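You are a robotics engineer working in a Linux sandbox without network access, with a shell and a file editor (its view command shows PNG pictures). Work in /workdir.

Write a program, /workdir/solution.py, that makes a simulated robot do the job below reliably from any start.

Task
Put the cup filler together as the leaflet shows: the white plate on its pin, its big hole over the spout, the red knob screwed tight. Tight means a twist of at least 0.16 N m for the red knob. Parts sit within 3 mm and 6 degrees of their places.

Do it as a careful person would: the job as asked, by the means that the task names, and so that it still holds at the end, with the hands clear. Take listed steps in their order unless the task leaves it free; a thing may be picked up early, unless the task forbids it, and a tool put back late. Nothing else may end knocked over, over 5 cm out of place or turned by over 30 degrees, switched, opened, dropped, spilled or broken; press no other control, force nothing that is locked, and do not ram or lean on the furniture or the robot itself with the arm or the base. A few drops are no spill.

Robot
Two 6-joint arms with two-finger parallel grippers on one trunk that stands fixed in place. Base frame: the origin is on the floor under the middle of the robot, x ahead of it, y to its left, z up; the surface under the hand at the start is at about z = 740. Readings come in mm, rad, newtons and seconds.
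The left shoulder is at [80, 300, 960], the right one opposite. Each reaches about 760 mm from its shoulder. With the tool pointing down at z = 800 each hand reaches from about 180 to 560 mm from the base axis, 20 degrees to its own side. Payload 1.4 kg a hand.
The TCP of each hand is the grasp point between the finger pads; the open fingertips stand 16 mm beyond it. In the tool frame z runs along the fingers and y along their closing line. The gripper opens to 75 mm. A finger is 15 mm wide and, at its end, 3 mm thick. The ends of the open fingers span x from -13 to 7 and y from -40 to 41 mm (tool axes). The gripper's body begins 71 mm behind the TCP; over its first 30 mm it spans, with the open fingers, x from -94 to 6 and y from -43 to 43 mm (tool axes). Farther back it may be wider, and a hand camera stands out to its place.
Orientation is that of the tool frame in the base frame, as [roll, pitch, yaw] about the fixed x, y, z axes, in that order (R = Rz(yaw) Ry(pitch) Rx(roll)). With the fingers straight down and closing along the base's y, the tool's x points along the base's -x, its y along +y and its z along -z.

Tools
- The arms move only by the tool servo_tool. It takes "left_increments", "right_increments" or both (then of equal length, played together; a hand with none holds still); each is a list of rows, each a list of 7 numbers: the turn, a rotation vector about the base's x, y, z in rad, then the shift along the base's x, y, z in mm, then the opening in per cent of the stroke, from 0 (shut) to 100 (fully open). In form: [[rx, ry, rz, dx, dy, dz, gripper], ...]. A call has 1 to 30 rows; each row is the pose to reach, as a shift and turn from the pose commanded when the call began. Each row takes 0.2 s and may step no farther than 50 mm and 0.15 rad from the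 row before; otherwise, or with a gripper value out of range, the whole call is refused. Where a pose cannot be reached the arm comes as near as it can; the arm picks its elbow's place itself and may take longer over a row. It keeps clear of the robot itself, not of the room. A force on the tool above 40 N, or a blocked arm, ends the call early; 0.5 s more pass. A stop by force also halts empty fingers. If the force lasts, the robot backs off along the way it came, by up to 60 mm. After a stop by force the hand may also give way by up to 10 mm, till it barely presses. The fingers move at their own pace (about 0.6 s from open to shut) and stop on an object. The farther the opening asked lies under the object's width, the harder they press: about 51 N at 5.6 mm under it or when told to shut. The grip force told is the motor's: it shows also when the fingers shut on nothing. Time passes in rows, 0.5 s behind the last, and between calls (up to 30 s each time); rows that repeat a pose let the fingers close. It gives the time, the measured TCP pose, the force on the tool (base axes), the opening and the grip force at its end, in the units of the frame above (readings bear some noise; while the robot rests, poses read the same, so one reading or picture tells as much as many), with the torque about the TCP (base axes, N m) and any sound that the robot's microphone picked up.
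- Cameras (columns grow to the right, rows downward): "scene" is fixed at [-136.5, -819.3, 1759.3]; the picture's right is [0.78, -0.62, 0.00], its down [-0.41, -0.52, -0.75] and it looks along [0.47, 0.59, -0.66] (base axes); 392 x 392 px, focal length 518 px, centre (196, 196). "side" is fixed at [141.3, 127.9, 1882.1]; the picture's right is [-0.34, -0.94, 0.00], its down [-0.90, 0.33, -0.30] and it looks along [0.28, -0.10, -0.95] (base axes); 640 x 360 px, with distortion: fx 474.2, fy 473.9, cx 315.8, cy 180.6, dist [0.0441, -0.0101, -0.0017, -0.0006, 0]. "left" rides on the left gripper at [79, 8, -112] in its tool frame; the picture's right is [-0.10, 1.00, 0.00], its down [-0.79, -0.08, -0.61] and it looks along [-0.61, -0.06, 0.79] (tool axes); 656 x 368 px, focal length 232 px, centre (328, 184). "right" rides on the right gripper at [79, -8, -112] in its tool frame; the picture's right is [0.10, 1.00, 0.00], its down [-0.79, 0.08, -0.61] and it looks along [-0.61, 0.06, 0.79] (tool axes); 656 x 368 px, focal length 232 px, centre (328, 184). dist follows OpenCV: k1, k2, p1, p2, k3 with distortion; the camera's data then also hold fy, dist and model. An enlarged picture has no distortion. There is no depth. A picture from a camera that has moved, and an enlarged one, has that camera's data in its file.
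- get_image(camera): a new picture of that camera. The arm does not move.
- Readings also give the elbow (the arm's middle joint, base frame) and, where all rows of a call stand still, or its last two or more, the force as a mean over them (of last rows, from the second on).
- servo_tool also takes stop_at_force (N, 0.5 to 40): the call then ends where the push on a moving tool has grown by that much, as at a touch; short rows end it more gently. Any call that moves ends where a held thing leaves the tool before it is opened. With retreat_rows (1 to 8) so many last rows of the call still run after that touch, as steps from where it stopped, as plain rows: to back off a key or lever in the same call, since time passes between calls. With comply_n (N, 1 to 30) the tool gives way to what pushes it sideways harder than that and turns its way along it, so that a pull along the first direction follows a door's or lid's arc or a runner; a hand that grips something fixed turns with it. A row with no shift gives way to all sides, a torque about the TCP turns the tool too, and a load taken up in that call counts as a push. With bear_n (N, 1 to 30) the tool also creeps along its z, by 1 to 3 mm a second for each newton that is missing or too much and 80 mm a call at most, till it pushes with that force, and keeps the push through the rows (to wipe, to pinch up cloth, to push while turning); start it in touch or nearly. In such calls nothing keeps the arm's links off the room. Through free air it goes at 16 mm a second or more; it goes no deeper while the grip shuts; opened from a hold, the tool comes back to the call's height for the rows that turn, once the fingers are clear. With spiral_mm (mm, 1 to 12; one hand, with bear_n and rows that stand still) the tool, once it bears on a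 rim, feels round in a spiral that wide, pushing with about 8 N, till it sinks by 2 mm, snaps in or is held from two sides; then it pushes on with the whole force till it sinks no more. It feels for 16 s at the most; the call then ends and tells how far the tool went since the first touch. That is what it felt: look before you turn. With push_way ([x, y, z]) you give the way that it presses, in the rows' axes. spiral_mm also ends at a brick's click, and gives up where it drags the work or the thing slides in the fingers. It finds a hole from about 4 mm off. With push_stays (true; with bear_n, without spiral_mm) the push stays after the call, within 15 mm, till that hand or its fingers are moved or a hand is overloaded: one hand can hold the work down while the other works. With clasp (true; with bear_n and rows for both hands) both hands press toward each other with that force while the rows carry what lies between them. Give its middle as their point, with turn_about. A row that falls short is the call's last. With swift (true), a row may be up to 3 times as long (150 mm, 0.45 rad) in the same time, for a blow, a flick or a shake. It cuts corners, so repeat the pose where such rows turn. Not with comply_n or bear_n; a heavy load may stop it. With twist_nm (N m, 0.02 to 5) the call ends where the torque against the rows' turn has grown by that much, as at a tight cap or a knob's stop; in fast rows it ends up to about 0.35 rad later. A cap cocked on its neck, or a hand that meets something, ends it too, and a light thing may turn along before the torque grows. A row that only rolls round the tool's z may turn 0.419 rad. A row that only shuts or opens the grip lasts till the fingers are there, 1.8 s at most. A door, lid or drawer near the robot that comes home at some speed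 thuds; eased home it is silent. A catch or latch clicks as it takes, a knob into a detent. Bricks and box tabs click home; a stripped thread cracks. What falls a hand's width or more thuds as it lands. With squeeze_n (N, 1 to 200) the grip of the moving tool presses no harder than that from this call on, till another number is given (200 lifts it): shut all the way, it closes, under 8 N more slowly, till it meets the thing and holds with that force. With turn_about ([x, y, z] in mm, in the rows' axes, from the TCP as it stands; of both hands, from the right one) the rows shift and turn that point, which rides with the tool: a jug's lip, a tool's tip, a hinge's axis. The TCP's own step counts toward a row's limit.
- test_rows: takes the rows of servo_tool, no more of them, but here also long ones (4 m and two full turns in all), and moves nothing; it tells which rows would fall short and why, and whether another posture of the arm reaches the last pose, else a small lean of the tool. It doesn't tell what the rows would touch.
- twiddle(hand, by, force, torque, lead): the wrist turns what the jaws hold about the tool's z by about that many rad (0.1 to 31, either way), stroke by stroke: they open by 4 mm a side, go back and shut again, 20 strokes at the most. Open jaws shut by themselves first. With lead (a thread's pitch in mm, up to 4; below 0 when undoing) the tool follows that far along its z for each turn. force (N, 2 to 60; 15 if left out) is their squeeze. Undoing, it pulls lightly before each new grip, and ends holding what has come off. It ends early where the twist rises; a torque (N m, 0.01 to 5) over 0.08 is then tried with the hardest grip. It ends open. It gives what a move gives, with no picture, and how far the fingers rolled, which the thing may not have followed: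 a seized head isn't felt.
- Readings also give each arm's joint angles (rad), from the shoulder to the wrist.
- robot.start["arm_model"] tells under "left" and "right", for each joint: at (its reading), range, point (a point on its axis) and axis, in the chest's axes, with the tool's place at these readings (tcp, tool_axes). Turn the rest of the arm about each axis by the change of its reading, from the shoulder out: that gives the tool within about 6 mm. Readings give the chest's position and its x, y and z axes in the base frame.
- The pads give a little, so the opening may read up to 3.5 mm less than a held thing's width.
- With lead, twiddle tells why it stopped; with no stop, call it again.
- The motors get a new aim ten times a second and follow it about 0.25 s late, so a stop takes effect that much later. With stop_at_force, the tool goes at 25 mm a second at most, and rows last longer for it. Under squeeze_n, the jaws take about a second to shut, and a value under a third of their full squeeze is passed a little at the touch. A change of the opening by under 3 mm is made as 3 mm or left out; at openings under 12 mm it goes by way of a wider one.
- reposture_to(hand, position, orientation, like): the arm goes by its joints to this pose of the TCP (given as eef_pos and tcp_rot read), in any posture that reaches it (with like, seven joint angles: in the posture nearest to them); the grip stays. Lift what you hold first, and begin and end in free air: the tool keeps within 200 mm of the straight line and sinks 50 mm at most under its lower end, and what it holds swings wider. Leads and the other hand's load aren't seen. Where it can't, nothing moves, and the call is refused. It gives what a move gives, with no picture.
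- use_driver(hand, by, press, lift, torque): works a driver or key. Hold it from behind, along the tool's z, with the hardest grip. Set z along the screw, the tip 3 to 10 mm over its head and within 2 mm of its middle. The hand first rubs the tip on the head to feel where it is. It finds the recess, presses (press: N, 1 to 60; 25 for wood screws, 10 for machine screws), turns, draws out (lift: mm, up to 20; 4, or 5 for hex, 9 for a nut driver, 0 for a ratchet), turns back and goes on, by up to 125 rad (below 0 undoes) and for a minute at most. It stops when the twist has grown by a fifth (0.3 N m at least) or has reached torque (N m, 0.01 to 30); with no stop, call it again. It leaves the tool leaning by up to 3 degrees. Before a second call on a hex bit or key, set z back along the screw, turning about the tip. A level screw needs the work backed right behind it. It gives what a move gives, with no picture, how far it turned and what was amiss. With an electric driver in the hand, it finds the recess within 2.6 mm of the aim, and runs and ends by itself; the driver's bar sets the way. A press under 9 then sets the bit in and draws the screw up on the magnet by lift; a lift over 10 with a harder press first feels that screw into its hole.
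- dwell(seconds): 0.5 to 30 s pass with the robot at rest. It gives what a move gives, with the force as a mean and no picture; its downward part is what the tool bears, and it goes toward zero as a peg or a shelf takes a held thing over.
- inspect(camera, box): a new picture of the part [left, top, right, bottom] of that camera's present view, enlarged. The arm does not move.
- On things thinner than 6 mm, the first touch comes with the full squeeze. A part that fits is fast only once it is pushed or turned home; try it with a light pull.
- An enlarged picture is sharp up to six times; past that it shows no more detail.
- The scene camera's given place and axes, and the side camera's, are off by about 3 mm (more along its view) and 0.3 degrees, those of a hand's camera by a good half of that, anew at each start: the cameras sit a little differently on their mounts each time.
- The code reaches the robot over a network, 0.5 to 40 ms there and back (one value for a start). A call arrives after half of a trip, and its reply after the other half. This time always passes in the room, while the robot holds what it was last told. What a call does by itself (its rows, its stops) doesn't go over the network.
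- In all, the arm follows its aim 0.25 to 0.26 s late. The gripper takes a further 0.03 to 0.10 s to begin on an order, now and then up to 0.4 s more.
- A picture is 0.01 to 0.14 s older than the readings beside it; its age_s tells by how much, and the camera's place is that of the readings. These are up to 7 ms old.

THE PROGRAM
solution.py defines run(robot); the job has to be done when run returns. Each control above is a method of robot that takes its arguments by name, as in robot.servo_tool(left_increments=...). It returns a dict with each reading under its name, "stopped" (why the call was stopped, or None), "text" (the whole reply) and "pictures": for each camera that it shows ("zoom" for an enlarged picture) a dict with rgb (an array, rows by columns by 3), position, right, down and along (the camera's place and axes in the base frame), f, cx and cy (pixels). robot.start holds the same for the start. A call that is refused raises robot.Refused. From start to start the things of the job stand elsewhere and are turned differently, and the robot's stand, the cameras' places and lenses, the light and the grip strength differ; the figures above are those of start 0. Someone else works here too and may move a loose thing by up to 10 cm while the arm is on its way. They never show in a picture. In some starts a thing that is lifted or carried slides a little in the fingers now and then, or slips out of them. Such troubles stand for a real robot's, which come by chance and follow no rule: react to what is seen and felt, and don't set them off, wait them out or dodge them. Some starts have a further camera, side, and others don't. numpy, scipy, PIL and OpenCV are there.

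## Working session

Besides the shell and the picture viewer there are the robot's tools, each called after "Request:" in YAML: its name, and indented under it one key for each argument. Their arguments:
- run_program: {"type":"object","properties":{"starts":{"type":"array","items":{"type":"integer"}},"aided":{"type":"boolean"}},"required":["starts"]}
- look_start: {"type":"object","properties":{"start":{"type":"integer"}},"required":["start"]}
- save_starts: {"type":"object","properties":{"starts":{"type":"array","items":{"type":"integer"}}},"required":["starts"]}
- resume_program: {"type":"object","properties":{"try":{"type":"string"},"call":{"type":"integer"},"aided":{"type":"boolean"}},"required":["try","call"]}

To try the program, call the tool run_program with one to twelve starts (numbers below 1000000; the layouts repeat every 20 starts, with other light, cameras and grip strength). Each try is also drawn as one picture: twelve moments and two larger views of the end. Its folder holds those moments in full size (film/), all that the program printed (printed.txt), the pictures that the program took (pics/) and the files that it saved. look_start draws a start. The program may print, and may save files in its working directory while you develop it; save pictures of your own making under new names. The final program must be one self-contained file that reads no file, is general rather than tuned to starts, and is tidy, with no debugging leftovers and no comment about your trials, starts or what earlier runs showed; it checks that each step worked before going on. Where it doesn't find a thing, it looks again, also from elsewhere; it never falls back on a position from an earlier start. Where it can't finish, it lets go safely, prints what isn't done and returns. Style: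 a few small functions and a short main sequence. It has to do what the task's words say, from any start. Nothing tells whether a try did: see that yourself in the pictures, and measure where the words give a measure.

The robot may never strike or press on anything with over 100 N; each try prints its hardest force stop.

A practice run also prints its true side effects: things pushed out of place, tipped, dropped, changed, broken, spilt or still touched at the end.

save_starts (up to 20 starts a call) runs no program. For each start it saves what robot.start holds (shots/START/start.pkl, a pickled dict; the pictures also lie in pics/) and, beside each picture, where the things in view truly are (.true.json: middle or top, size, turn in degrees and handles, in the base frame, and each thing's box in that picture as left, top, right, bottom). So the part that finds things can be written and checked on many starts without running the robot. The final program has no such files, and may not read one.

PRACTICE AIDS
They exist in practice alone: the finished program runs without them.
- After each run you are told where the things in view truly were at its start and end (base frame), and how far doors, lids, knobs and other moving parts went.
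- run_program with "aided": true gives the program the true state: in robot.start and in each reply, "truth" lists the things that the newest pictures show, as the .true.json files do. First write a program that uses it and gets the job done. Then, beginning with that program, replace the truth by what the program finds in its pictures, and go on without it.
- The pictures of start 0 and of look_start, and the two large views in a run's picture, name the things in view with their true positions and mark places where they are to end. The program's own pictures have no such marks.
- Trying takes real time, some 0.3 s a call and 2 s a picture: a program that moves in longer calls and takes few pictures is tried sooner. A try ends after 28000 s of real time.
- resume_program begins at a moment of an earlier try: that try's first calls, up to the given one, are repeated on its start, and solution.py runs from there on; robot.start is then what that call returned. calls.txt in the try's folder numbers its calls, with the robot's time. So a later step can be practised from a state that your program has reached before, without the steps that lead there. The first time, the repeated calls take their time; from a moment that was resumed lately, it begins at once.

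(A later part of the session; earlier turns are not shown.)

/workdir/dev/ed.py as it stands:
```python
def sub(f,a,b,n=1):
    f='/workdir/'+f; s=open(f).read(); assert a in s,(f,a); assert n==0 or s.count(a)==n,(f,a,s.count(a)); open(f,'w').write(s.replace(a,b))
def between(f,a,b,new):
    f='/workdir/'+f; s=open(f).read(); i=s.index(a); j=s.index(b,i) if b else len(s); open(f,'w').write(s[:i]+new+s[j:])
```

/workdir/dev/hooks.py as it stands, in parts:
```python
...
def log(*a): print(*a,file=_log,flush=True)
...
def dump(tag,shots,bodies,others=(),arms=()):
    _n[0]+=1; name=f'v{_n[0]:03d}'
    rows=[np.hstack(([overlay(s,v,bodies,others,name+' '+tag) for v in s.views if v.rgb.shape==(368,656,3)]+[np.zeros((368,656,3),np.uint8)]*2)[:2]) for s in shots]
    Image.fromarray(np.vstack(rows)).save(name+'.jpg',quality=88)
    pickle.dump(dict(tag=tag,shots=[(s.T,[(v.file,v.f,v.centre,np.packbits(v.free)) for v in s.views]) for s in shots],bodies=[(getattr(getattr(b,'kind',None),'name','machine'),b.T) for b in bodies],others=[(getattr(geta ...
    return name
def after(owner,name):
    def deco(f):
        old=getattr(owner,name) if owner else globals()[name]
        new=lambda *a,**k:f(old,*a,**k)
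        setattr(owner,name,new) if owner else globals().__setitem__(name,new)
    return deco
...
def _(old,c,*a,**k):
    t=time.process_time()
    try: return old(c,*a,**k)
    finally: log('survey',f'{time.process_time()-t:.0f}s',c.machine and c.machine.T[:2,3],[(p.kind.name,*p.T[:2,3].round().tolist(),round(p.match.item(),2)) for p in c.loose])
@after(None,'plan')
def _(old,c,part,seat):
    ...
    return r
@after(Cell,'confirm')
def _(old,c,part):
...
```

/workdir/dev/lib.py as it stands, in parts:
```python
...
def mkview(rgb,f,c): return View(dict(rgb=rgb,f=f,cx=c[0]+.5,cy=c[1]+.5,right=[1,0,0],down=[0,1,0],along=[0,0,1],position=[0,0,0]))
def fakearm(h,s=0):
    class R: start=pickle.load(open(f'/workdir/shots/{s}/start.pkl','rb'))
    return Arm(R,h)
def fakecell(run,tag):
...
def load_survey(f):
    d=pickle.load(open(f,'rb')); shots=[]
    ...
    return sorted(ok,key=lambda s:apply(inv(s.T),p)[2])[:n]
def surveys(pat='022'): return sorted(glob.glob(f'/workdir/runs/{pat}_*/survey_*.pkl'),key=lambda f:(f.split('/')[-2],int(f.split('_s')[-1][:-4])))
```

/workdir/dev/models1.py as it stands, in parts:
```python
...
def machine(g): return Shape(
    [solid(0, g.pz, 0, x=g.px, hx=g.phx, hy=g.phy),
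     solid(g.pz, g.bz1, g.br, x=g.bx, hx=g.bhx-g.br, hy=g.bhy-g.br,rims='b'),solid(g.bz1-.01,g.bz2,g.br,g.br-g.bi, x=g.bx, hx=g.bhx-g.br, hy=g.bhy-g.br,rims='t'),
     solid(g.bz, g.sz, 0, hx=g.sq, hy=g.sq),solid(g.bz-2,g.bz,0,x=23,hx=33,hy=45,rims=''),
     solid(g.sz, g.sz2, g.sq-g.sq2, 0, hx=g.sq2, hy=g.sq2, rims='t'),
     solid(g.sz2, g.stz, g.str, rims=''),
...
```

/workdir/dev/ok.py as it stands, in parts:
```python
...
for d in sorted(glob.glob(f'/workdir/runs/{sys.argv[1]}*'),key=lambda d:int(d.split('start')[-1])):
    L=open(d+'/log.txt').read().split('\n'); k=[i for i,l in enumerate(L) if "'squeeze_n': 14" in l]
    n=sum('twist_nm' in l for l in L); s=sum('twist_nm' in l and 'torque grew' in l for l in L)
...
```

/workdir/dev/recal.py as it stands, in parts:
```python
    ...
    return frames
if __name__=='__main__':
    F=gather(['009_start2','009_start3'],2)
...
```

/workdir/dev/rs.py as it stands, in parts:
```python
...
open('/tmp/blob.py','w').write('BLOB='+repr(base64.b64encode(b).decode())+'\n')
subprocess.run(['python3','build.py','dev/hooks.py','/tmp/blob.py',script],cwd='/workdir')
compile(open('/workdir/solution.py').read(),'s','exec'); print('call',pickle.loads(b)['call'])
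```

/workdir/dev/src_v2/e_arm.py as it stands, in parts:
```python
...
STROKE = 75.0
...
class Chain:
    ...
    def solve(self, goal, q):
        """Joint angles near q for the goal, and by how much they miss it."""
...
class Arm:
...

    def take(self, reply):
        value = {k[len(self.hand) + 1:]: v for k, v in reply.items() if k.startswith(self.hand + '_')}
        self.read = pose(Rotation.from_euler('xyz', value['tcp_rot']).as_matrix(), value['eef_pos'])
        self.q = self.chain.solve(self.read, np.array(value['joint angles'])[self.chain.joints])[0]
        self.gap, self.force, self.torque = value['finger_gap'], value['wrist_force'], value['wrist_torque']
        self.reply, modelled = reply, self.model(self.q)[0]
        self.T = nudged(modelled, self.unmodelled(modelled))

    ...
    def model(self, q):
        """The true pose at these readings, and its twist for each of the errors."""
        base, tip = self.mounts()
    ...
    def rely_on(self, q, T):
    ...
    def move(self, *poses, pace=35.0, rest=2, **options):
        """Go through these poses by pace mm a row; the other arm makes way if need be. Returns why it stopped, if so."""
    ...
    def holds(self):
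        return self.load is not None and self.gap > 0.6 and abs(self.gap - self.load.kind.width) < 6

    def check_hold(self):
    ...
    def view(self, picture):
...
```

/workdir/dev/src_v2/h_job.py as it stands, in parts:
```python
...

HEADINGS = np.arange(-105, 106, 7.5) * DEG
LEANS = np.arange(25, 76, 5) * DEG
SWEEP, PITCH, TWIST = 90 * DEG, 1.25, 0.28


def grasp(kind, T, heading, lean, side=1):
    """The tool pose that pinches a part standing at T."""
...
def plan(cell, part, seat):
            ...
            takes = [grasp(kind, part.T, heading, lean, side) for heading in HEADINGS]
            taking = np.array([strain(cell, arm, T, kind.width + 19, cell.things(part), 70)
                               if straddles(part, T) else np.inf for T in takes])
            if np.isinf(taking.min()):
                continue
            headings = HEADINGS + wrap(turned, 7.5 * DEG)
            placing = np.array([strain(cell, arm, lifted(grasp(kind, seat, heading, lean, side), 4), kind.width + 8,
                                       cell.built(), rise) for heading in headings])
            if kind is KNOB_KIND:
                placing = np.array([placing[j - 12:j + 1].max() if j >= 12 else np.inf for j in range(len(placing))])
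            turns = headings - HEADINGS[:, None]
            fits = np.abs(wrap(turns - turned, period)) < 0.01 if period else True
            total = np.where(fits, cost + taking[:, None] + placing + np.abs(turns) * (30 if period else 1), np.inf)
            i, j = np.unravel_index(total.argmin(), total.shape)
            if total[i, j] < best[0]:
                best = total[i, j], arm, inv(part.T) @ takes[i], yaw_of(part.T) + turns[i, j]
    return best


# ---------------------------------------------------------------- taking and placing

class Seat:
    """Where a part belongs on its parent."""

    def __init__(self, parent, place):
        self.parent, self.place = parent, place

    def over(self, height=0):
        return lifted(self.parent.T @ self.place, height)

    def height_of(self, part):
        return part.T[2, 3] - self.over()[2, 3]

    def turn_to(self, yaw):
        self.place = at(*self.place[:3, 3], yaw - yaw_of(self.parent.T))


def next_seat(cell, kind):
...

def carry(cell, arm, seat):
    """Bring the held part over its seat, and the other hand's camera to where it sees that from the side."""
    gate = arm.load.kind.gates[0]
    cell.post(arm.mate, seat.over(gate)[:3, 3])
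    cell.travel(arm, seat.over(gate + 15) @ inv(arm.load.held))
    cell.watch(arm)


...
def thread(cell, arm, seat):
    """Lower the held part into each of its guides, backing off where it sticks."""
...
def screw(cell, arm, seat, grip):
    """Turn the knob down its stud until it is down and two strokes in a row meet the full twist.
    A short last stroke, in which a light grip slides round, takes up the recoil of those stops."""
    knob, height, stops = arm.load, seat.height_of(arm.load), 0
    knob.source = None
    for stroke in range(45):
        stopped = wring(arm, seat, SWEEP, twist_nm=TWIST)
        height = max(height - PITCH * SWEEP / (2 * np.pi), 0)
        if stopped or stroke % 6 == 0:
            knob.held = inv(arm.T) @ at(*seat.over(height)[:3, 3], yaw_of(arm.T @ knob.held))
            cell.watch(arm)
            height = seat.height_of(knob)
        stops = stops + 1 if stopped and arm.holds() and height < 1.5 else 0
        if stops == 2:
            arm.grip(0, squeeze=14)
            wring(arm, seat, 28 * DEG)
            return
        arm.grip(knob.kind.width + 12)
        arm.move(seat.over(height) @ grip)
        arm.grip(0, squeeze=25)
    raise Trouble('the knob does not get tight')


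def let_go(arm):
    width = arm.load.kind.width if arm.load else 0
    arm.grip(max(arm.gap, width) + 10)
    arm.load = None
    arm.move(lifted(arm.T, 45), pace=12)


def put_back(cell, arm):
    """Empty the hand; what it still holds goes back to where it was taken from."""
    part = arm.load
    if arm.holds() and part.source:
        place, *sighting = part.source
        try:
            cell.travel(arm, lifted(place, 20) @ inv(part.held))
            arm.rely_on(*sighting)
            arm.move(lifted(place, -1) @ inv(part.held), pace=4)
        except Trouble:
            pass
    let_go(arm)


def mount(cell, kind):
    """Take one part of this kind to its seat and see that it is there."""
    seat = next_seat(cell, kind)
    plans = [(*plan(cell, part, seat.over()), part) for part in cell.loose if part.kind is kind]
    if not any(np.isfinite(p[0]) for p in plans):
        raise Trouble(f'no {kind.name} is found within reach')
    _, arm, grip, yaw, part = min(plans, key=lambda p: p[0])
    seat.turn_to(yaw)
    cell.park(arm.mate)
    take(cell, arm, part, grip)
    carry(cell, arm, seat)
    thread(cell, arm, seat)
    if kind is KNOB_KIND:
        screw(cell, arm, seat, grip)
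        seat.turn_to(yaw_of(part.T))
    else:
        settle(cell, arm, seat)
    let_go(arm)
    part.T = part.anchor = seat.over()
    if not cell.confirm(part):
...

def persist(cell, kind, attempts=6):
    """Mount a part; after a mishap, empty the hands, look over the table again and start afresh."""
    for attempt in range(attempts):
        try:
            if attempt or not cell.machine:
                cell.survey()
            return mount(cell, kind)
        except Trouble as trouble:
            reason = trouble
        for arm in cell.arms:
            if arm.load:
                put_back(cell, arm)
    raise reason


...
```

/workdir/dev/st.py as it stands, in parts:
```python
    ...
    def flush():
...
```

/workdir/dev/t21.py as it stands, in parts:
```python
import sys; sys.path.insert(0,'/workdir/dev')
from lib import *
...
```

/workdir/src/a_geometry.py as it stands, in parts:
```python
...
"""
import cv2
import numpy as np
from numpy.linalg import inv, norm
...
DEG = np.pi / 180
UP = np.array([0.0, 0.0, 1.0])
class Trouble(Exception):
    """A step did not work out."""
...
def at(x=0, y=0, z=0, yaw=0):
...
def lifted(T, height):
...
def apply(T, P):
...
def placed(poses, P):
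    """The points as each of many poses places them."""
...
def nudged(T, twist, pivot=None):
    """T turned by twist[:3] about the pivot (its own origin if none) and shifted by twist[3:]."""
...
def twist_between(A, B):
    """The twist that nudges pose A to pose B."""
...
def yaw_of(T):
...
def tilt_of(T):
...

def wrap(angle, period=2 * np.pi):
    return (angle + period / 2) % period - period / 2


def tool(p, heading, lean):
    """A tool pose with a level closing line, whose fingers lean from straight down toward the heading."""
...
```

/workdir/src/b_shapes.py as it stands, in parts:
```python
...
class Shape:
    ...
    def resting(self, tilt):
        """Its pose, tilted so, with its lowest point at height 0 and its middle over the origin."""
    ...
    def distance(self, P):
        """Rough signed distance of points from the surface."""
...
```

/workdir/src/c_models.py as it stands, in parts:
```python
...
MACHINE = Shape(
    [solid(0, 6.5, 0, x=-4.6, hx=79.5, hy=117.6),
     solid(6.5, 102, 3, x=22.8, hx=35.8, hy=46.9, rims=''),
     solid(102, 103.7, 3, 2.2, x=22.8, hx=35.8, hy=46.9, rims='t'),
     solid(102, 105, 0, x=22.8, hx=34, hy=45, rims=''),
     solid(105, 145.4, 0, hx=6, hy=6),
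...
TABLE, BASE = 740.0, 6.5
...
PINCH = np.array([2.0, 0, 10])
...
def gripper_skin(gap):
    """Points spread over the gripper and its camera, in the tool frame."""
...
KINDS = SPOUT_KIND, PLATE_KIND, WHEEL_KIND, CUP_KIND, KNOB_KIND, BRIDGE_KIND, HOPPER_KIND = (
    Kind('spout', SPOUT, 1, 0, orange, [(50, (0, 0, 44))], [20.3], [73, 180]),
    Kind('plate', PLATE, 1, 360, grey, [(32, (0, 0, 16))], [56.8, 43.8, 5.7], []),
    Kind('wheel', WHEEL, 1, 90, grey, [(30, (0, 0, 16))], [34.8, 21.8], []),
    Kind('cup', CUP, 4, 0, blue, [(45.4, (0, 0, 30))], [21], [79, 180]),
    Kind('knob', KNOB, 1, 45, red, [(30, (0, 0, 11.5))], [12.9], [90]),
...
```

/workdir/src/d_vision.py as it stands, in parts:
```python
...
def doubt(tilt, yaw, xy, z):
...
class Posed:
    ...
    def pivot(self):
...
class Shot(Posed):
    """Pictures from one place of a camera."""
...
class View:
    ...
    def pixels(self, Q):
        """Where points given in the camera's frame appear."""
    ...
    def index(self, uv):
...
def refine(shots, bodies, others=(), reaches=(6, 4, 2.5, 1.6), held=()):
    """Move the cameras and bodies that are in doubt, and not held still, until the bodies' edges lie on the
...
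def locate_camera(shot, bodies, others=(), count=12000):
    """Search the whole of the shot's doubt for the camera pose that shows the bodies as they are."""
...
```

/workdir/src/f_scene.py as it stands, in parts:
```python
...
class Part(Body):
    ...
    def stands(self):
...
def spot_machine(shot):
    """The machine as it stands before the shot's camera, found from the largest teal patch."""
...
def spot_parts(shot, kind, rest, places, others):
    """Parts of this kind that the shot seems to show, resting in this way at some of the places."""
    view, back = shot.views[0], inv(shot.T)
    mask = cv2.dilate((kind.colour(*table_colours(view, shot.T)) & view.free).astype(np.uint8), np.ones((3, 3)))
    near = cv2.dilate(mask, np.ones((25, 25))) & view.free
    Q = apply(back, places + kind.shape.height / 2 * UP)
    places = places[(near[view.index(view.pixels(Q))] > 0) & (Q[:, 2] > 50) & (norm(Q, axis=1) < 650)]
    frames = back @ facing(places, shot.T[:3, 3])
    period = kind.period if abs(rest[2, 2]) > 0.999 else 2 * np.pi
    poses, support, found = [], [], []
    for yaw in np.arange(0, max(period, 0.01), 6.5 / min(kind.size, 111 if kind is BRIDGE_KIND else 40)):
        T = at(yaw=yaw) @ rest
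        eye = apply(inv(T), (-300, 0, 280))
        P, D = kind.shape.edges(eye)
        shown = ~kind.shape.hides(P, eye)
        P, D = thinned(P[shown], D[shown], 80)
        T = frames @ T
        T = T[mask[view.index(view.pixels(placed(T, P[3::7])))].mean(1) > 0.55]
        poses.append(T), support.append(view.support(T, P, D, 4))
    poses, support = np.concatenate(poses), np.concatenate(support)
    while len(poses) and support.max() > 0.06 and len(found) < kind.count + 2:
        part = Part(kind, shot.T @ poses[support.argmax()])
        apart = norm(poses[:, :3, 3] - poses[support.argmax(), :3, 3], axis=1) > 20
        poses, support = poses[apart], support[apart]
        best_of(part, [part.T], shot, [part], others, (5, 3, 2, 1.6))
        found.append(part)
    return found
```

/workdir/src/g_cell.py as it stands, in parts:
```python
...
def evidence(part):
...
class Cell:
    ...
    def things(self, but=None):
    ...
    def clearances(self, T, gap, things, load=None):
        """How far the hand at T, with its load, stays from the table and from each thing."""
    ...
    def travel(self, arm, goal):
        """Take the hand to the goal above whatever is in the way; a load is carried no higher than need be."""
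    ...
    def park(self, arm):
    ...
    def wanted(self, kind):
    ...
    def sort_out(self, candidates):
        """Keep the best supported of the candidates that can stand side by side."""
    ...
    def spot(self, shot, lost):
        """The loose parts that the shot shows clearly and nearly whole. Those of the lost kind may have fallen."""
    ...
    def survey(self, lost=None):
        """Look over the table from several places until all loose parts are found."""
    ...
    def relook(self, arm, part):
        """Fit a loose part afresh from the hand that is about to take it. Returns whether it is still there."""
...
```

```bash
cd /workdir && mkdir -p dev/first && cat > dev/mkfirst.py <<'E'
import sys; sys.path.insert(0,'/workdir/dev')
from lib import *
import re
def load(f):
    j=json.load(open(f[:-4]+'.json')); j['rgb']=np.array(Image.open(f).convert('RGB')); return j
seen=set(); todo=[]
for d in sorted(glob.glob('runs/01[6-9]_start*')+glob.glob('runs/02[0-2]_start*'))[::-1]:
    s=int(d.split('start')[-1])
    if s in seen or not glob.glob(d+'/pics/030_right.png') or not glob.glob(d+'/pics/002_left.png'): continue
    seen.add(s); todo.append((s,d))
arms={h:fakearm(h) for h in('left','right')}
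for s,d in todo[int(sys.argv[1])::2]:
    line=next(l for l in open(d+'/log.txt') if l.startswith('survey')); ref=eval(line[line.index('[('):])
    cell=fakecell(d.split('/')[-1],min(int(f.split('_')[-1][:-4]) for f in glob.glob(d+'/snap_[0-9]*.pkl'))); shots=[]
    for k in range(8):
        h=('left','right')[k%2]; a=cell.arms[k%2]; p=load(f'{d}/pics/{2+4*k:03d}_{h}.png'); a.gap=75; v=a.view(p)
        q=a.chain.solve(v.told@inv(a.mount),a.chain.rest)[0]
        shot=Shot([v],a.model(q)[0]@a.mount,doubt(1.5,1.5,6,6),inv(a.mount)[:3,3])
        if k<2 and spot_machine(Shot([v],v.told)) is None: print('NO MACHINE',s,h)
        if locate_camera(shot,[cell.machine])<.4: continue
        refine([shot],[cell.machine],(),(2.5,1.6)); shots.append((shot.T,v.rgb,np.packbits(v.free),v.f,v.centre,shot.doubt,shot.match))
    pickle.dump(dict(shots=shots,ref=ref,machine=cell.machine.T),open(f'dev/first/{s}.pkl','wb')); print(s,len(shots),len(ref),end='; ',flush=True)
E
cat > dev/t22.py <<'E'
import sys; sys.path.insert(0,'/workdir/dev')
from lib import *
for f in sorted(glob.glob('/workdir/dev/first/*.pkl'))[int(sys.argv[1])::2]:
    d=pickle.load(open(f,'rb')); shots=[]
    for T,rgb,free,fo,c,db,m in d['shots']:
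        v=mkview(rgb,fo,c); v.free=np.unpackbits(free)[:rgb.shape[0]*rgb.shape[1]].reshape(rgb.shape[:2])>0; shots.append(Shot([v],T,db,(-79,0,112)))
    cell=fakecell('022_start120','s88'); cell.machine.T=d['machine']; cell.mounted=[]; t0=time.time()
    cands=[p for s in shots for p in cell.spot(s,None)]
    cell.sort_out(*([cands,shots] if cell.sort_out.__code__.co_argcount>2 else [cands])); out=[]
    for n,x,y,m in d['ref']:
        hits=[p for p in cands if p.kind.name==n and norm(p.T[:2,3]-(x,y))<30]; ok=any(p in cell.loose for p in hits)
        if not ok or len(hits)<2: out.append(f"{n} {'ok' if ok else 'MISSED'} {[round(evidence(p)) for p in hits]}")
    false=[p for p in cands if not any(p.kind.name==n and norm(p.T[:2,3]-(x,y))<30 for n,x,y,m in d['ref'])]
    weakest=min(cell.loose,key=evidence); fk=[p for p in false if evidence(p)>.6*min([evidence(q) for q in cell.loose if q.kind is p.kind],default=0)]
    print(f.split('/')[-1][:-4],f'{time.time()-t0:.0f}s',out,'false:',[f'{p.kind.name}{p.T[:2,3].round()} {evidence(p):.0f}' for p in fk],flush=True)
E
export OMP_NUM_THREADS=1 OPENBLAS_NUM_THREADS=1; python3 dev/mkfirst.py 0 > /tmp/o1 2>&1 & python3 dev/mkfirst.py 1 > /tmp/o2 2>&1; wait; cat /tmp/o1 /tmp/o2;  python3 dev/t22.py 0 > /tmp/o1 2>&1 & python3 dev/t22.py 1 > /tmp/o2 2>&1; wait; sort -n /tmp/o1 /tmp/o2
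```

```text
133 8 10; 129 8 10; 127 8 10; 125 8 10; 122 8 10; 120 8 10; 111 8 10; 109 8 10; 107 8 10; 105 8 10; 102 8 10; 100 8 10; 51 8 10; 45 8 10; 41 8 10; 26 8 10; 22 8 10; 19 8 10; 8 8 10; 17 8 10; 15 8 10; 13 8 10; 11 8 10; 132 8 10; 128 8 10; 126 8 10; 124 8 10; 121 8 10; 103 8 10; 110 8 10; 108 8 10; 106 8 10; 104 8 10; 101 8 10; 68 8 10; 47 8 10; 44 8 10; 30 8 10; 23 8 10; 20 8 10; 9 8 10; 18 8 10; 16 8 10; 14 8 10; 12 8 10; 8 10s ['cup ok [64]'] false: ['plate[ 567. -202.] 80', 'plate[ 567. -203.] 77', 'plate[ 567. -203.] 84', 'plate[ 568. -203.] 91']
9 10s [] false: ['plate[ 580. -194.] 88', 'plate[ 578. -194.] 78', 'plate[ 579. -195.] 76', 'plate[ 579. -194.] 80', 'plate[ 585. -195.] 85']
11 11s ['knob ok [56]'] false: ['plate[ 589. -170.] 82', 'plate[ 589. -170.] 84', 'plate[ 590. -170.] 90', 'plate[ 590. -170.] 88']
12 11s [] false: ['plate[ 579. -191.] 95', 'plate[ 577. -191.] 79', 'plate[ 578. -193.] 83', 'plate[ 579. -192.] 93', 'plate[ 581. -192.] 98']
13 11s [] false: ['plate[ 543. -215.] 81', 'plate[ 550. -214.] 77', 'plate[ 553. -216.] 81']
14 10s ['hopper MISSED []', 'knob ok [60]', 'cup ok [56]'] false: ['hopper[663. -18.] 12']
15 12s [] false: ['plate[ 607. -194.] 75', 'plate[ 606. -194.] 78', 'plate[ 607. -193.] 80', 'plate[ 605. -192.] 71']
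16 10s ['cup ok [65]', 'knob ok [60]'] false: ['plate[ 673. -209.] 96', 'plate[ 678. -205.] 90', 'plate[ 681. -202.] 81', 'plate[ 686. -204.] 77']
17 9s ['bridge ok [111]'] false: ['plate[ 611. -157.] 84', 'plate[ 608. -157.] 75', 'plate[ 609. -157.] 77', 'plate[ 608. -164.] 85']
18 11s ['bridge ok [79]', 'cup ok [62]', 'knob ok [46]'] false: ['plate[ 565. -183.] 68', 'plate[ 572. -182.] 68', 'plate[ 572. -181.] 63', 'plate[ 577. -181.] 66']
19 11s ['cup ok [57]', 'knob ok [54]'] false: ['plate[ 682. -185.] 98', 'plate[ 679. -184.] 85', 'plate[ 681. -185.] 89', 'plate[ 684. -184.] 77', 'plate[ 681. -189.] 88', 'plate[ 684. -188.] 78']
20 10s [] false: ['plate[ 576. -196.] 79', 'plate[ 575. -196.] 73', 'plate[ 576. -197.] 78', 'plate[ 577. -197.] 93']
22 10s ['cup ok [66]'] false: ['plate[ 579. -163.] 73', 'plate[ 579. -164.] 68', 'plate[ 579. -164.] 67', 'plate[ 579. -164.] 85']
23 11s ['hopper MISSED []', 'knob ok [57]'] false: ['plate[ 596. -214.] 63', 'plate[ 596. -215.] 64', 'plate[ 600. -215.] 61']
26 10s ['knob ok [53]', 'cup ok [46]'] false: ['plate[ 577. -198.] 69', 'plate[ 577. -199.] 77', 'plate[ 579. -199.] 78']
30 11s ['bridge ok [143]'] false: ['plate[ 595. -183.] 82', 'plate[ 595. -185.] 74']
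41 10s [] false: ['plate[ 600. -161.] 66', 'plate[ 605. -158.] 73', 'plate[ 608. -157.] 76']
44 11s [] false: ['plate[ 587. -181.] 77', 'plate[ 591. -178.] 77', 'plate[ 591. -178.] 75']
45 11s [] false: ['plate[ 565. -207.] 80', 'plate[ 564. -208.] 68']
47 11s ['cup ok [59]'] false: ['plate[ 592. -202.] 83', 'plate[ 590. -202.] 79', 'plate[ 591. -203.] 82', 'plate[ 591. -202.] 78']
51 10s ['knob ok [53]'] false: ['plate[ 586. -169.] 86', 'plate[ 584. -169.] 75', 'plate[ 585. -170.] 79', 'plate[ 586. -169.] 91', 'plate[ 588. -169.] 76']
68 10s ['cup ok [56]'] false: []
100 10s [] false: []
101 11s ['knob ok [57]'] false: ['plate[ 598. -159.] 73']
102 12s ['hopper MISSED []', 'cup ok [66]'] false: ['plate[ 578. -169.] 84', 'plate[ 583. -166.] 82', 'plate[ 583. -166.] 72', 'plate[ 584. -165.] 92']
103 11s ['knob ok [59]'] false: ['plate[ 597. -209.] 73', 'plate[ 598. -211.] 79', 'plate[ 598. -209.] 77', 'plate[ 603. -209.] 86']
104 12s ['hopper MISSED []'] false: ['plate[ 584. -184.] 70', 'plate[ 587. -181.] 66', 'plate[ 588. -181.] 62', 'plate[ 588. -180.] 70']
105 11s ['hopper ok [108]'] false: ['plate[ 566. -208.] 87', 'plate[ 565. -209.] 71', 'plate[ 568. -207.] 79']
106 11s ['cup ok [60]', 'knob ok [50]'] false: ['plate[ 578. -197.] 87', 'plate[ 576. -197.] 62', 'plate[ 578. -198.] 85', 'plate[ 579. -197.] 84', 'plate[ 582. -197.] 90']
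107 11s ['cup ok [60]'] false: ['plate[ 595. -201.] 86', 'plate[ 595. -202.] 85', 'plate[ 595. -202.] 80', 'plate[ 596. -201.] 91']
108 11s ['cup ok [60]'] false: ['plate[ 570. -202.] 73', 'plate[ 571. -202.] 74', 'plate[ 571. -202.] 72']
109 12s [] false: ['plate[ 582. -192.] 90', 'plate[ 580. -192.] 63', 'plate[ 582. -193.] 79', 'plate[ 582. -193.] 77', 'plate[ 586. -192.] 92']
110 11s ['bridge ok [118]', 'cup ok [59]', 'knob ok [53]'] false: []
111 11s ['knob ok [49]'] false: ['plate[ 589. -171.] 92', 'plate[ 587. -171.] 68', 'plate[ 588. -172.] 84', 'plate[ 589. -171.] 96', 'plate[ 589. -171.] 99']
120 10s [] false: ['plate[ 575. -194.] 79', 'plate[ 574. -196.] 80', 'plate[ 575. -195.] 90', 'plate[ 576. -195.] 87']
121 10s ['hopper MISSED []'] false: ['plate[ 592. -159.] 72', 'plate[ 596. -156.] 75', 'plate[ 596. -156.] 74', 'plate[ 596. -163.] 70']
122 12s ['cup ok [64]'] false: ['plate[ 579. -168.] 90', 'plate[ 579. -169.] 80', 'plate[ 579. -169.] 86', 'plate[ 581. -168.] 90']
124 11s [] false: ['plate[ 589. -179.] 90', 'plate[ 587. -180.] 74', 'plate[ 587. -180.] 76', 'plate[ 590. -179.] 87']
125 11s [] false: ['plate[ 567. -208.] 87', 'plate[ 566. -210.] 75', 'plate[ 566. -208.] 83', 'plate[ 570. -209.] 78']
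126 10s ['cup ok [62]', 'knob ok [53]'] false: ['plate[ 579. -197.] 84', 'plate[ 579. -198.] 79', 'plate[ 586. -196.] 87']
127 11s ['cup ok [55]'] false: ['plate[ 594. -200.] 80', 'plate[ 592. -200.] 73', 'plate[ 594. -201.] 87', 'plate[ 594. -200.] 89', 'plate[ 598. -202.] 84']
128 11s ['cup ok [66]'] false: ['plate[ 568. -203.] 71', 'plate[ 568. -202.] 75', 'plate[ 573. -202.] 72']
129 11s [] false: ['plate[ 574. -197.] 88', 'plate[ 578. -193.] 77', 'plate[ 579. -194.] 81', 'plate[ 579. -194.] 88', 'plate[ 580. -193.] 92']
132 10s [] false: ['plate[ 577. -190.] 87', 'plate[ 576. -190.] 71', 'plate[ 577. -191.] 81', 'plate[ 578. -191.] 83', 'plate[ 580. -190.] 87']
133 10s ['hopper MISSED []'] false: []
```

```bash
cd /workdir && python3 - <<'E'
import sys; sys.path.insert(0,'dev')
from ed import *
sub('src/f_scene.py','''        T = frames @ T
        T = T[mask[view.index(view.pixels(placed(T, P[3::7])))].mean(1) > 0.55]
''','''        upper, T = P[np.argsort(-P @ T[2, :3], kind='stable')[:48:4]], frames @ T
        T = T[mask[view.index(view.pixels(placed(T, upper)))].mean(1) > 0.45]
''')
sub('dev/t22.py',"if evidence(p)>.6*","if not(p.kind is PLATE_KIND and p.T[1,3]<-100) and evidence(p)>.6*")
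sub('dev/t22.py',"if not ok or len(hits)<2:","if not ok or len(hits)<2 and n not in('cup','knob','bridge') or n=='hopper':")
E
export OMP_NUM_THREADS=1 OPENBLAS_NUM_THREADS=1; python3 dev/t22.py 0 > /tmp/o1 2>&1 & python3 dev/t22.py 1 > /tmp/o2 2>&1; wait; sort -n /tmp/o1 /tmp/o2 | sed 's/false: \[\]//' | paste - - 
```

```text
8 13s ['hopper ok [105, 92, 75, 74, 133]'] 	9 13s ['hopper ok [84, 49, 47, 97]'] 
11 13s ['hopper ok [114, 114, 79, 123]'] 	12 13s ['hopper ok [90, 108, 129]'] 
13 13s ['hopper ok [87, 83, 44, 98]'] 	14 13s ['hopper ok [56, 78]'] 
15 13s ['hopper ok [115, 115, 64, 119]'] 	16 12s ['hopper ok [113, 114, 127]'] 
17 11s ['hopper ok [75, 56, 70, 63, 83]'] 	18 12s ['hopper ok [72, 109]'] 
19 12s ['hopper ok [94, 90, 78, 101, 44]'] 	20 13s ['hopper ok [123, 122, 85, 126]'] 
22 13s ['hopper ok [93, 70, 112]'] 	23 14s ['hopper ok [51, 40, 97]'] 
26 12s ['hopper ok [90, 111]'] 	30 14s ['hopper ok [36, 54, 47, 43, 40]'] 
41 14s ['hopper ok [91, 111]'] 	44 13s ['hopper ok [75, 107]'] 
45 14s ['hopper ok [57, 56, 62, 99]'] 	47 14s ['hopper ok [105, 41, 94]'] 
51 13s ['hopper ok [113, 111, 65, 125, 91]'] 	68 13s ['hopper ok [50, 55, 25, 91]'] 
100 13s ['hopper ok [78, 79, 53, 97]'] 	101 12s ['hopper ok [79, 101]'] 
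102 15s ['hopper ok [86, 85, 67, 126]'] 	103 15s ['hopper ok [88, 74, 60, 56, 118]'] 
104 17s ['hopper ok [42, 44, 95]'] 	105 16s ['hopper ok [63, 62, 61, 108]'] 
106 14s ['hopper ok [97, 119]'] 	107 15s ['hopper ok [90, 89, 120]'] 
108 12s ['hopper ok [69, 108]'] 	109 14s ['hopper ok [97, 119]'] 
110 12s ['hopper ok [27, 68, 68, 48, 47]'] 	111 13s ['hopper ok [115, 73, 34, 127]'] 
120 12s ['hopper ok [116, 113, 82, 118]'] 	121 12s ['hopper ok [48, 50, 115]'] 
122 14s ['hopper ok [92, 75, 66, 124]'] 	124 13s ['hopper ok [63, 100]'] 
125 13s ['hopper ok [88, 87, 83, 82, 109]'] 	126 12s ['hopper ok [76, 101]'] 
127 12s ['hopper ok [111, 110, 134]'] 	128 12s ['hopper ok [77, 86, 48, 108]'] 
129 13s ['hopper ok [102, 119]'] 	132 12s ['hopper ok [109, 108, 124]'] 
133 12s ['hopper ok [33, 32, 47, 82, 83]'] 	
```

```bash
cd /workdir && python3 - <<'E'
import sys; sys.path.insert(0,'dev')
from ed import *
sub('src/a_geometry.py','import cv2\n','from collections import namedtuple\n\nimport cv2\n')
sub('src/a_geometry.py','def wrap(','''def heading_of(T):
    return np.arctan2(-T[0, 1], T[1, 1])


def wrap(''')
sub('src/e_arm.py','self.load.kind.width','self.load.width')
between('src/h_job.py','HEADINGS =','# ---------------------------------------------------------------- taking','''ROUND = np.arange(0, 360, 7.5) * DEG
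SEAT_LEANS, ANY_LEAN = np.arange(25, 76, 5) * DEG, np.arange(-180, 180, 5) * DEG
BENCH = np.mgrid[340:601:20, 140:401:20, TABLE:TABLE + 1].reshape(3, -1).T

# grip: the tool's pose in the part's frame. goal: the part's pose at the end.
Plan = namedtuple('Plan', 'cost arm part grip width goal', defaults=[None] * 5)


def retreat(part, grip):
    """The direction from which the hand comes to the part."""
    return UP if part.stands() else -(part.T @ grip)[:3, 2]


def straddles(part, grip, width):
    """Whether the half open fingers get round the part without a touch and, on the knob, lie between its lobes."""
    if part.kind is KNOB_KIND and abs(wrap(heading_of(grip), 45 * DEG)) < 12 * DEG:
        return False
    P, way = apply(grip, gripper_skin(width + 10)), retreat(part, grip) @ part.T[:3, :3]
    return all(part.shape.distance(P + step * way).min() > 1.2 for step in (0, 10, 20))


def strain(cell, arm, T, shifts, gap, things):
    """A cost of working at T, and at shifts from there, that grows as joints and obstacles come near their limits."""
    if T[2, 2] > -0.2 or T[1, 1] < -0.3:
        return np.inf
    poses = [T] + [at(*shift) @ T for shift in shifts]
    free = np.min([cell.clearances(T, gap, things) for T in poses], axis=0)
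    room = min(arm.room(poses[0]), arm.room(poses[-1])) if free.min() > 0 else 0
    return np.inf if room < 0.02 else (np.maximum(10 - free, 0) ** 2).sum() + (25 * max(0.35 - room, 0)) ** 2


def taking_strain(cell, arm, part, grip, width):
    way = retreat(part, grip)
    cost = strain(cell, arm, part.T @ grip, [25 * way, 70 * way + 60 * UP, 70 * way], width + 19, cell.things(part))
    return cost if np.isfinite(cost) and straddles(part, grip, width) else np.inf


def plan(cell, arm, part, goal, mounting):
    """The arm's easiest way to bring the part to the goal, turned about the vertical as far as is allowed there."""
    kind, best = part.kind, Plan(np.inf)
    screwing = mounting and kind is KNOB_KIND
    period = kind.period if mounting and not screwing else 0
    rise = max(TABLE + MACHINE.height + 20 - goal[2, 3], kind.gates[0] + 20) if mounting else 60
    goals = [nudged(goal, np.r_[angle * UP, 0, 0, 0]) for angle in ROUND]
    fits = np.abs(wrap(ROUND - ROUND[:, None], period)) < 0.01 if period else True
    for lean, (width, spot) in ((lean, hold) for lean in (SEAT_LEANS if mounting else ANY_LEAN) for hold in kind.holds):
        pinch, cost = tool(spot, 0, lean) @ at(*-PINCH), (lean / DEG - 25) * 1.5 * mounting
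        if cost > best.cost or (goal @ pinch)[2, 2] > -0.2 or arm.side * part.T[1, 3] < -130:
            continue
        grips = [at(yaw=angle) @ pinch for angle in ROUND]
        taking = np.array([taking_strain(cell, arm, part, grip, width) for grip in grips])
        if np.isinf(taking.min()):
            continue
        placing = np.array([strain(cell, arm, lifted(T @ pinch, 4 * mounting), [25 * UP, rise * UP], width + 8,
                                   cell.things(part)) for T in goals])
        if screwing:
            placing = np.max([np.roll(placing, k) for k in range(13)], axis=0)
        starts = np.array([heading_of(part.T @ grip) for grip in grips])[:, None] * mounting
        turns = np.abs([heading_of(T @ pinch) for T in goals] - starts) * (1 if mounting and not period else 30)
        total = np.where(fits, cost + taking[:, None] + placing + turns, np.inf)
        i, j = np.unravel_index(total.argmin(), total.shape)
        if total[i, j] < best.cost:
            best = Plan(total[i, j], arm, part, grips[i], width, goals[j] @ at(yaw=-ROUND[i]))
    return best


def easiest(cell, kind, goal_for, mounting):
    """The easiest plan of either arm for any loose part of this kind, or None."""
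    plans = [plan(cell, arm, part, goal_for(arm, part), mounting)
             for part in cell.loose if part.kind is kind for arm in cell.arms]
    return min((p for p in plans if p.arm), key=lambda p: p.cost, default=None)


def bench(cell, arm, part):
    """A free place on the table, in easy reach of the arm."""
    places = BENCH * (1, arm.side, 1)
    free = np.min([thing.shape.distance(apply(inv(thing.T), places + 5 * UP)) for thing in cell.things(part)], axis=0)
    return at(*places[np.argmax(np.minimum(free, 120) - 0.2 * norm(BENCH[:, :2] - (440, 280), axis=1))])


''')
between('src/h_job.py','def take(','def carry(','''def take(cell, chosen):
    """Pinch the part as planned and lift it."""
    arm, part, grip = chosen.arm, chosen.part, chosen.grip
    way, planned = retreat(part, grip), part.T
    over = ((apply(part.T, part.shape.P) - apply(part.T @ grip, PINCH)) @ way).max() + 7
    cell.park(arm.mate)
    arm.opening = min(chosen.width + 19, STROKE)
    cell.travel(arm, at(*way * (over + 35)) @ part.T @ grip)
    for height in (over + 8, 0, 0, 0):
        if not cell.relook(arm, part) or norm((part.T - planned)[:3, 3]) > 25:
            raise Trouble(f'the {part.kind.name} is no longer where it was')
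        goal = at(*way * height) @ part.T @ grip
        if height == 0 and (np.abs(twist_between(arm.T @ at(*PINCH), goal @ at(*PINCH))) < doubt(1.5, 3, 1.8, 1.2)).all():
            break
        arm.move(goal, pace=10)
    arm.grip(0)
    cell.loose.remove(part)
    arm.load, part.held, part.width, part.source = part, inv(arm.T) @ part.T, chosen.width, (part.T, arm.q, arm.T)
    arm.check_hold()
    arm.move(lifted(arm.T, 15), lifted(at(*way * (10 if part.stands() else 55)) @ arm.T, 15), pace=10)
    arm.check_hold()


''')
sub('src/h_job.py','knob.kind.width','knob.width')
sub('src/h_job.py','SWEEP, PITCH','SWEEP, PITCH',0) if 0 else None
sub('src/h_job.py','''class Seat:''','''SWEEP, PITCH, TWIST = 90 * DEG, 1.25, 0.28


class Seat:''')
between('src/h_job.py','def let_go(',"    if kind is KNOB_KIND:\n        screw",'''def let_go(arm):
    arm.grip(max(arm.gap, arm.load.width) + 10)
    arm.load = None
    arm.move(lifted(arm.T, 45), pace=12)


def set_down(cell, arm, place):
    cell.travel(arm, lifted(place, 20) @ inv(arm.load.held))
    arm.move(lifted(place, -2) @ inv(arm.load.held), pace=4)
    arm.check_hold()


def put_back(cell, arm):
    """Empty the hand; what it still holds goes back to where it was taken from."""
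    if arm.holds() and arm.load.source:
        place, *sighting = arm.load.source
        arm.rely_on(*sighting)
        with suppress(Trouble):
            set_down(cell, arm, place)
    let_go(arm)


def rearrange(cell, kind):
    """Move a part that lies or stands awkwardly to a free place: upright if one move can do that, else on its side."""
    for tilt in (0, 80, -80, 95, -95) if kind.fallen else (0,):
        rest = kind.shape.resting(tilt * DEG)
        chosen = easiest(cell, kind, lambda arm, part: bench(cell, arm, part) @ rest, mounting=False)
        if chosen:
            take(cell, chosen)
            set_down(cell, chosen.arm, chosen.goal)
            let_go(chosen.arm)
            chosen.part.T = chosen.goal
            cell.loose.append(chosen.part)
            return
    raise Trouble(f'no {kind.name} is found within reach')


def fetch(cell, kind, seat):
    """Take a part of this kind in a grip that suits its seat. Returns the plan."""
    for _ in range(4):
        chosen = easiest(cell, kind, lambda arm, part: seat.over(), mounting=True)
        if chosen:
            take(cell, chosen)
            return chosen
        rearrange(cell, kind)
    raise Trouble(f'the {kind.name} cannot be turned upright')


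def mount(cell, kind):
    """Take one part of this kind to its seat and see that it is there."""
    seat = next_seat(cell, kind)
    _, arm, part, grip, _, goal = fetch(cell, kind, seat)
    seat.turn_to(yaw_of(goal))
    carry(cell, arm, seat)
    thread(cell, arm, seat)
''')
sub('src/a_geometry.py','from collections import namedtuple\n','from collections import namedtuple\nfrom contextlib import suppress\n')
sub('src/h_job.py','cell.survey()','cell.survey(lost=kind if attempt else None)')
sub('src/h_job.py','attempts=6','attempts=8')
between('dev/hooks.py',"@after(None,'plan')","@after(Cell,'confirm')",'''@after(None,'easiest')
def _(old,c,kind,goal_for,mounting):
    t=time.process_time(); r=old(c,kind,goal_for,mounting)
    d=lambda T:f'h{heading_of(T)/DEG:.0f} l{np.arctan2(T[2,0],-T[2,2])/DEG:.0f}'
    if r: log('plan',kind.name,'seat' if mounting else 'BENCH',r.part.T[:3,3],f'tilt {tilt_of(r.part.T)/DEG:.0f} cost {r.cost:.0f}',r.arm.hand,'w',r.width,'take',d(r.part.T@r.grip),'place',d(r.goal@r.grip),r.goal[:3,3],f'tilt {tilt_of(r.goal)/DEG:.0f} {time.process_time()-t:.1f}s')
    else: log('plan',kind.name,'seat' if mounting else 'BENCH','none',f'{time.process_time()-t:.1f}s')
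    return r
''')
sub('dev/hooks.py',"round(p.match.item(),2)) for p in c.loose]","round(float(p.match),2),*([f'TILT{tilt_of(p.T)/DEG:.0f}'] if not p.stands() else [])) for p in c.loose]")
E
cat > dev/t23.py <<'E'
import sys; sys.path.insert(0,'/workdir/dev')
from lib import *
d_=lambda T:f'h{heading_of(T)/DEG:.0f} l{np.arctan2(T[2,0],-T[2,2])/DEG:.0f}'
def show(r,t): return f'cost {r.cost:.0f} {r.arm.hand} w{r.width} take {d_(r.part.T@r.grip)} place {d_(r.goal@r.grip)} {r.goal[:2,3].round()} tilt {tilt_of(r.goal)/DEG:.0f} {time.time()-t:.0f}s'
def chain(cell,kind):
    seat=next_seat(cell,kind)
    for _ in range(4):
        t=time.time(); r=easiest(cell,kind,lambda a,p:seat.over(),True)
        if r: print('    SEAT',show(r,t)); return
        for tilt in (0,80,-80,95,-95):
            rest=kind.shape.resting(tilt*DEG); r=easiest(cell,kind,lambda a,p:bench(cell,a,p)@rest,False)
            if r: break
        if not r: print('    NONE',f'{time.time()-t:.0f}s'); return
        print('    bench',show(r,t)); r.part.T=r.goal
if __name__=='__main__':
  for f in ['120/s88','122/s509','124/s634','126/s748','127/s437','127/s557','128/s88','129/s334','133/s506'][int(sys.argv[1])::2]:
    d,shots,cell=load_survey('/workdir/runs/022_start'+f.replace('/','/survey_')+'.pkl'); kind=next(k for k in KINDS if cell.wanted(k))
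    cell.sort_out([p for s in shots for p in cell.spot(s,kind)])
    odd=[p for p in cell.loose if p.kind is kind and (not p.stands() or kind.count==1)]
    cell.loose=[p for p in cell.loose if p.kind is not kind]+odd
    print(f,kind.name,[(p.pivot.round(),p.T[:3,2]) for p in odd]); chain(cell,kind); sys.stdout.flush()
E
export OMP_NUM_THREADS=1 OPENBLAS_NUM_THREADS=1; python3 dev/t23.py 0 > /tmp/o1 2>&1 & python3 dev/t23.py 1 > /tmp/o2 2>&1; wait; cat /tmp/o1 /tmp/o2
```

```text
120/s88 spout [(array([477., 102., 770.]), array([-0.04,  0.96,  0.27]))]
Traceback (most recent call last):
  File "/workdir/dev/t23.py", line 21, in <module>
    print(f,kind.name,[(p.pivot.round(),p.T[:3,2]) for p in odd]); chain(cell,kind); sys.stdout.flush()
                                                                   ~~~~~^^^^^^^^^^^
  File "/workdir/dev/t23.py", line 8, in chain
    t=time.time(); r=easiest(cell,kind,lambda a,p:seat.over(),True)
                     ~~~~~~~^^^^^^^^^^^^^^^^^^^^^^^^^^^^^^^^^^^^^^^
  File "/workdir/src/h_job.py", line 71, in easiest
    plans = [plan(cell, arm, part, goal_for(arm, part), mounting)
             ~~~~^^^^^^^^^^^^^^^^^^^^^^^^^^^^^^^^^^^^^^^^^^^^^^^^
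  File "/workdir/src/h_job.py", line 53, in plan
    taking = np.array([taking_strain(cell, arm, part, grip, width) for grip in grips])
                       ~~~~~~~~~~~~~^^^^^^^^^^^^^^^^^^^^^^^^^^^^^^
  File "/workdir/src/h_job.py", line 36, in taking_strain
    cost = strain(cell, arm, part.T @ grip, [25 * way, 70 * way + 60 * UP, 70 * way], width + 19, cell.things(part))
  File "/workdir/src/h_job.py", line 29, in strain
    free = np.min([cell.clearances(T, gap, things) for T in poses], axis=0)
ValueError: setting an array element with a sequence. The requested array has an inhomogeneous shape after 1 dimensions. The detected shape was (4,) + inhomogeneous part.
122/s509 knob [(array([456., 142., 756.]), array([-0.,  0.,  1.]))]
    SEAT cost 101 left w30 take h-64 l-40 place h7 l-40 [521.  29.] tilt 0 3s
126/s748 hopper [(array([661., -95., 779.]), array([0.69, 0.58, 0.43]))]
    bench cost 0 right w52.4 take h46 l-46 place h0 l-30 [ 395. -280.] tilt 80 87s
Traceback (most recent call last):
  File "/workdir/dev/t23.py", line 21, in <module>
    print(f,kind.name,[(p.pivot.round(),p.T[:3,2]) for p in odd]); chain(cell,kind); sys.stdout.flush()
                                                                   ~~~~~^^^^^^^^^^^
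  File "/workdir/dev/t23.py", line 8, in chain
    t=time.time(); r=easiest(cell,kind,lambda a,p:seat.over(),True)
                     ~~~~~~~^^^^^^^^^^^^^^^^^^^^^^^^^^^^^^^^^^^^^^^
  File "/workdir/src/h_job.py", line 71, in easiest
    plans = [plan(cell, arm, part, goal_for(arm, part), mounting)
             ~~~~^^^^^^^^^^^^^^^^^^^^^^^^^^^^^^^^^^^^^^^^^^^^^^^^
  File "/workdir/src/h_job.py", line 53, in plan
    taking = np.array([taking_strain(cell, arm, part, grip, width) for grip in grips])
                       ~~~~~~~~~~~~~^^^^^^^^^^^^^^^^^^^^^^^^^^^^^^
  File "/workdir/src/h_job.py", line 36, in taking_strain
    cost = strain(cell, arm, part.T @ grip, [25 * way, 70 * way + 60 * UP, 70 * way], width + 19, cell.things(part))
  File "/workdir/src/h_job.py", line 29, in strain
    free = np.min([cell.clearances(T, gap, things) for T in poses], axis=0)
ValueError: setting an array element with a sequence. The requested array has an inhomogeneous shape after 1 dimensions. The detected shape was (4,) + inhomogeneous part.
```

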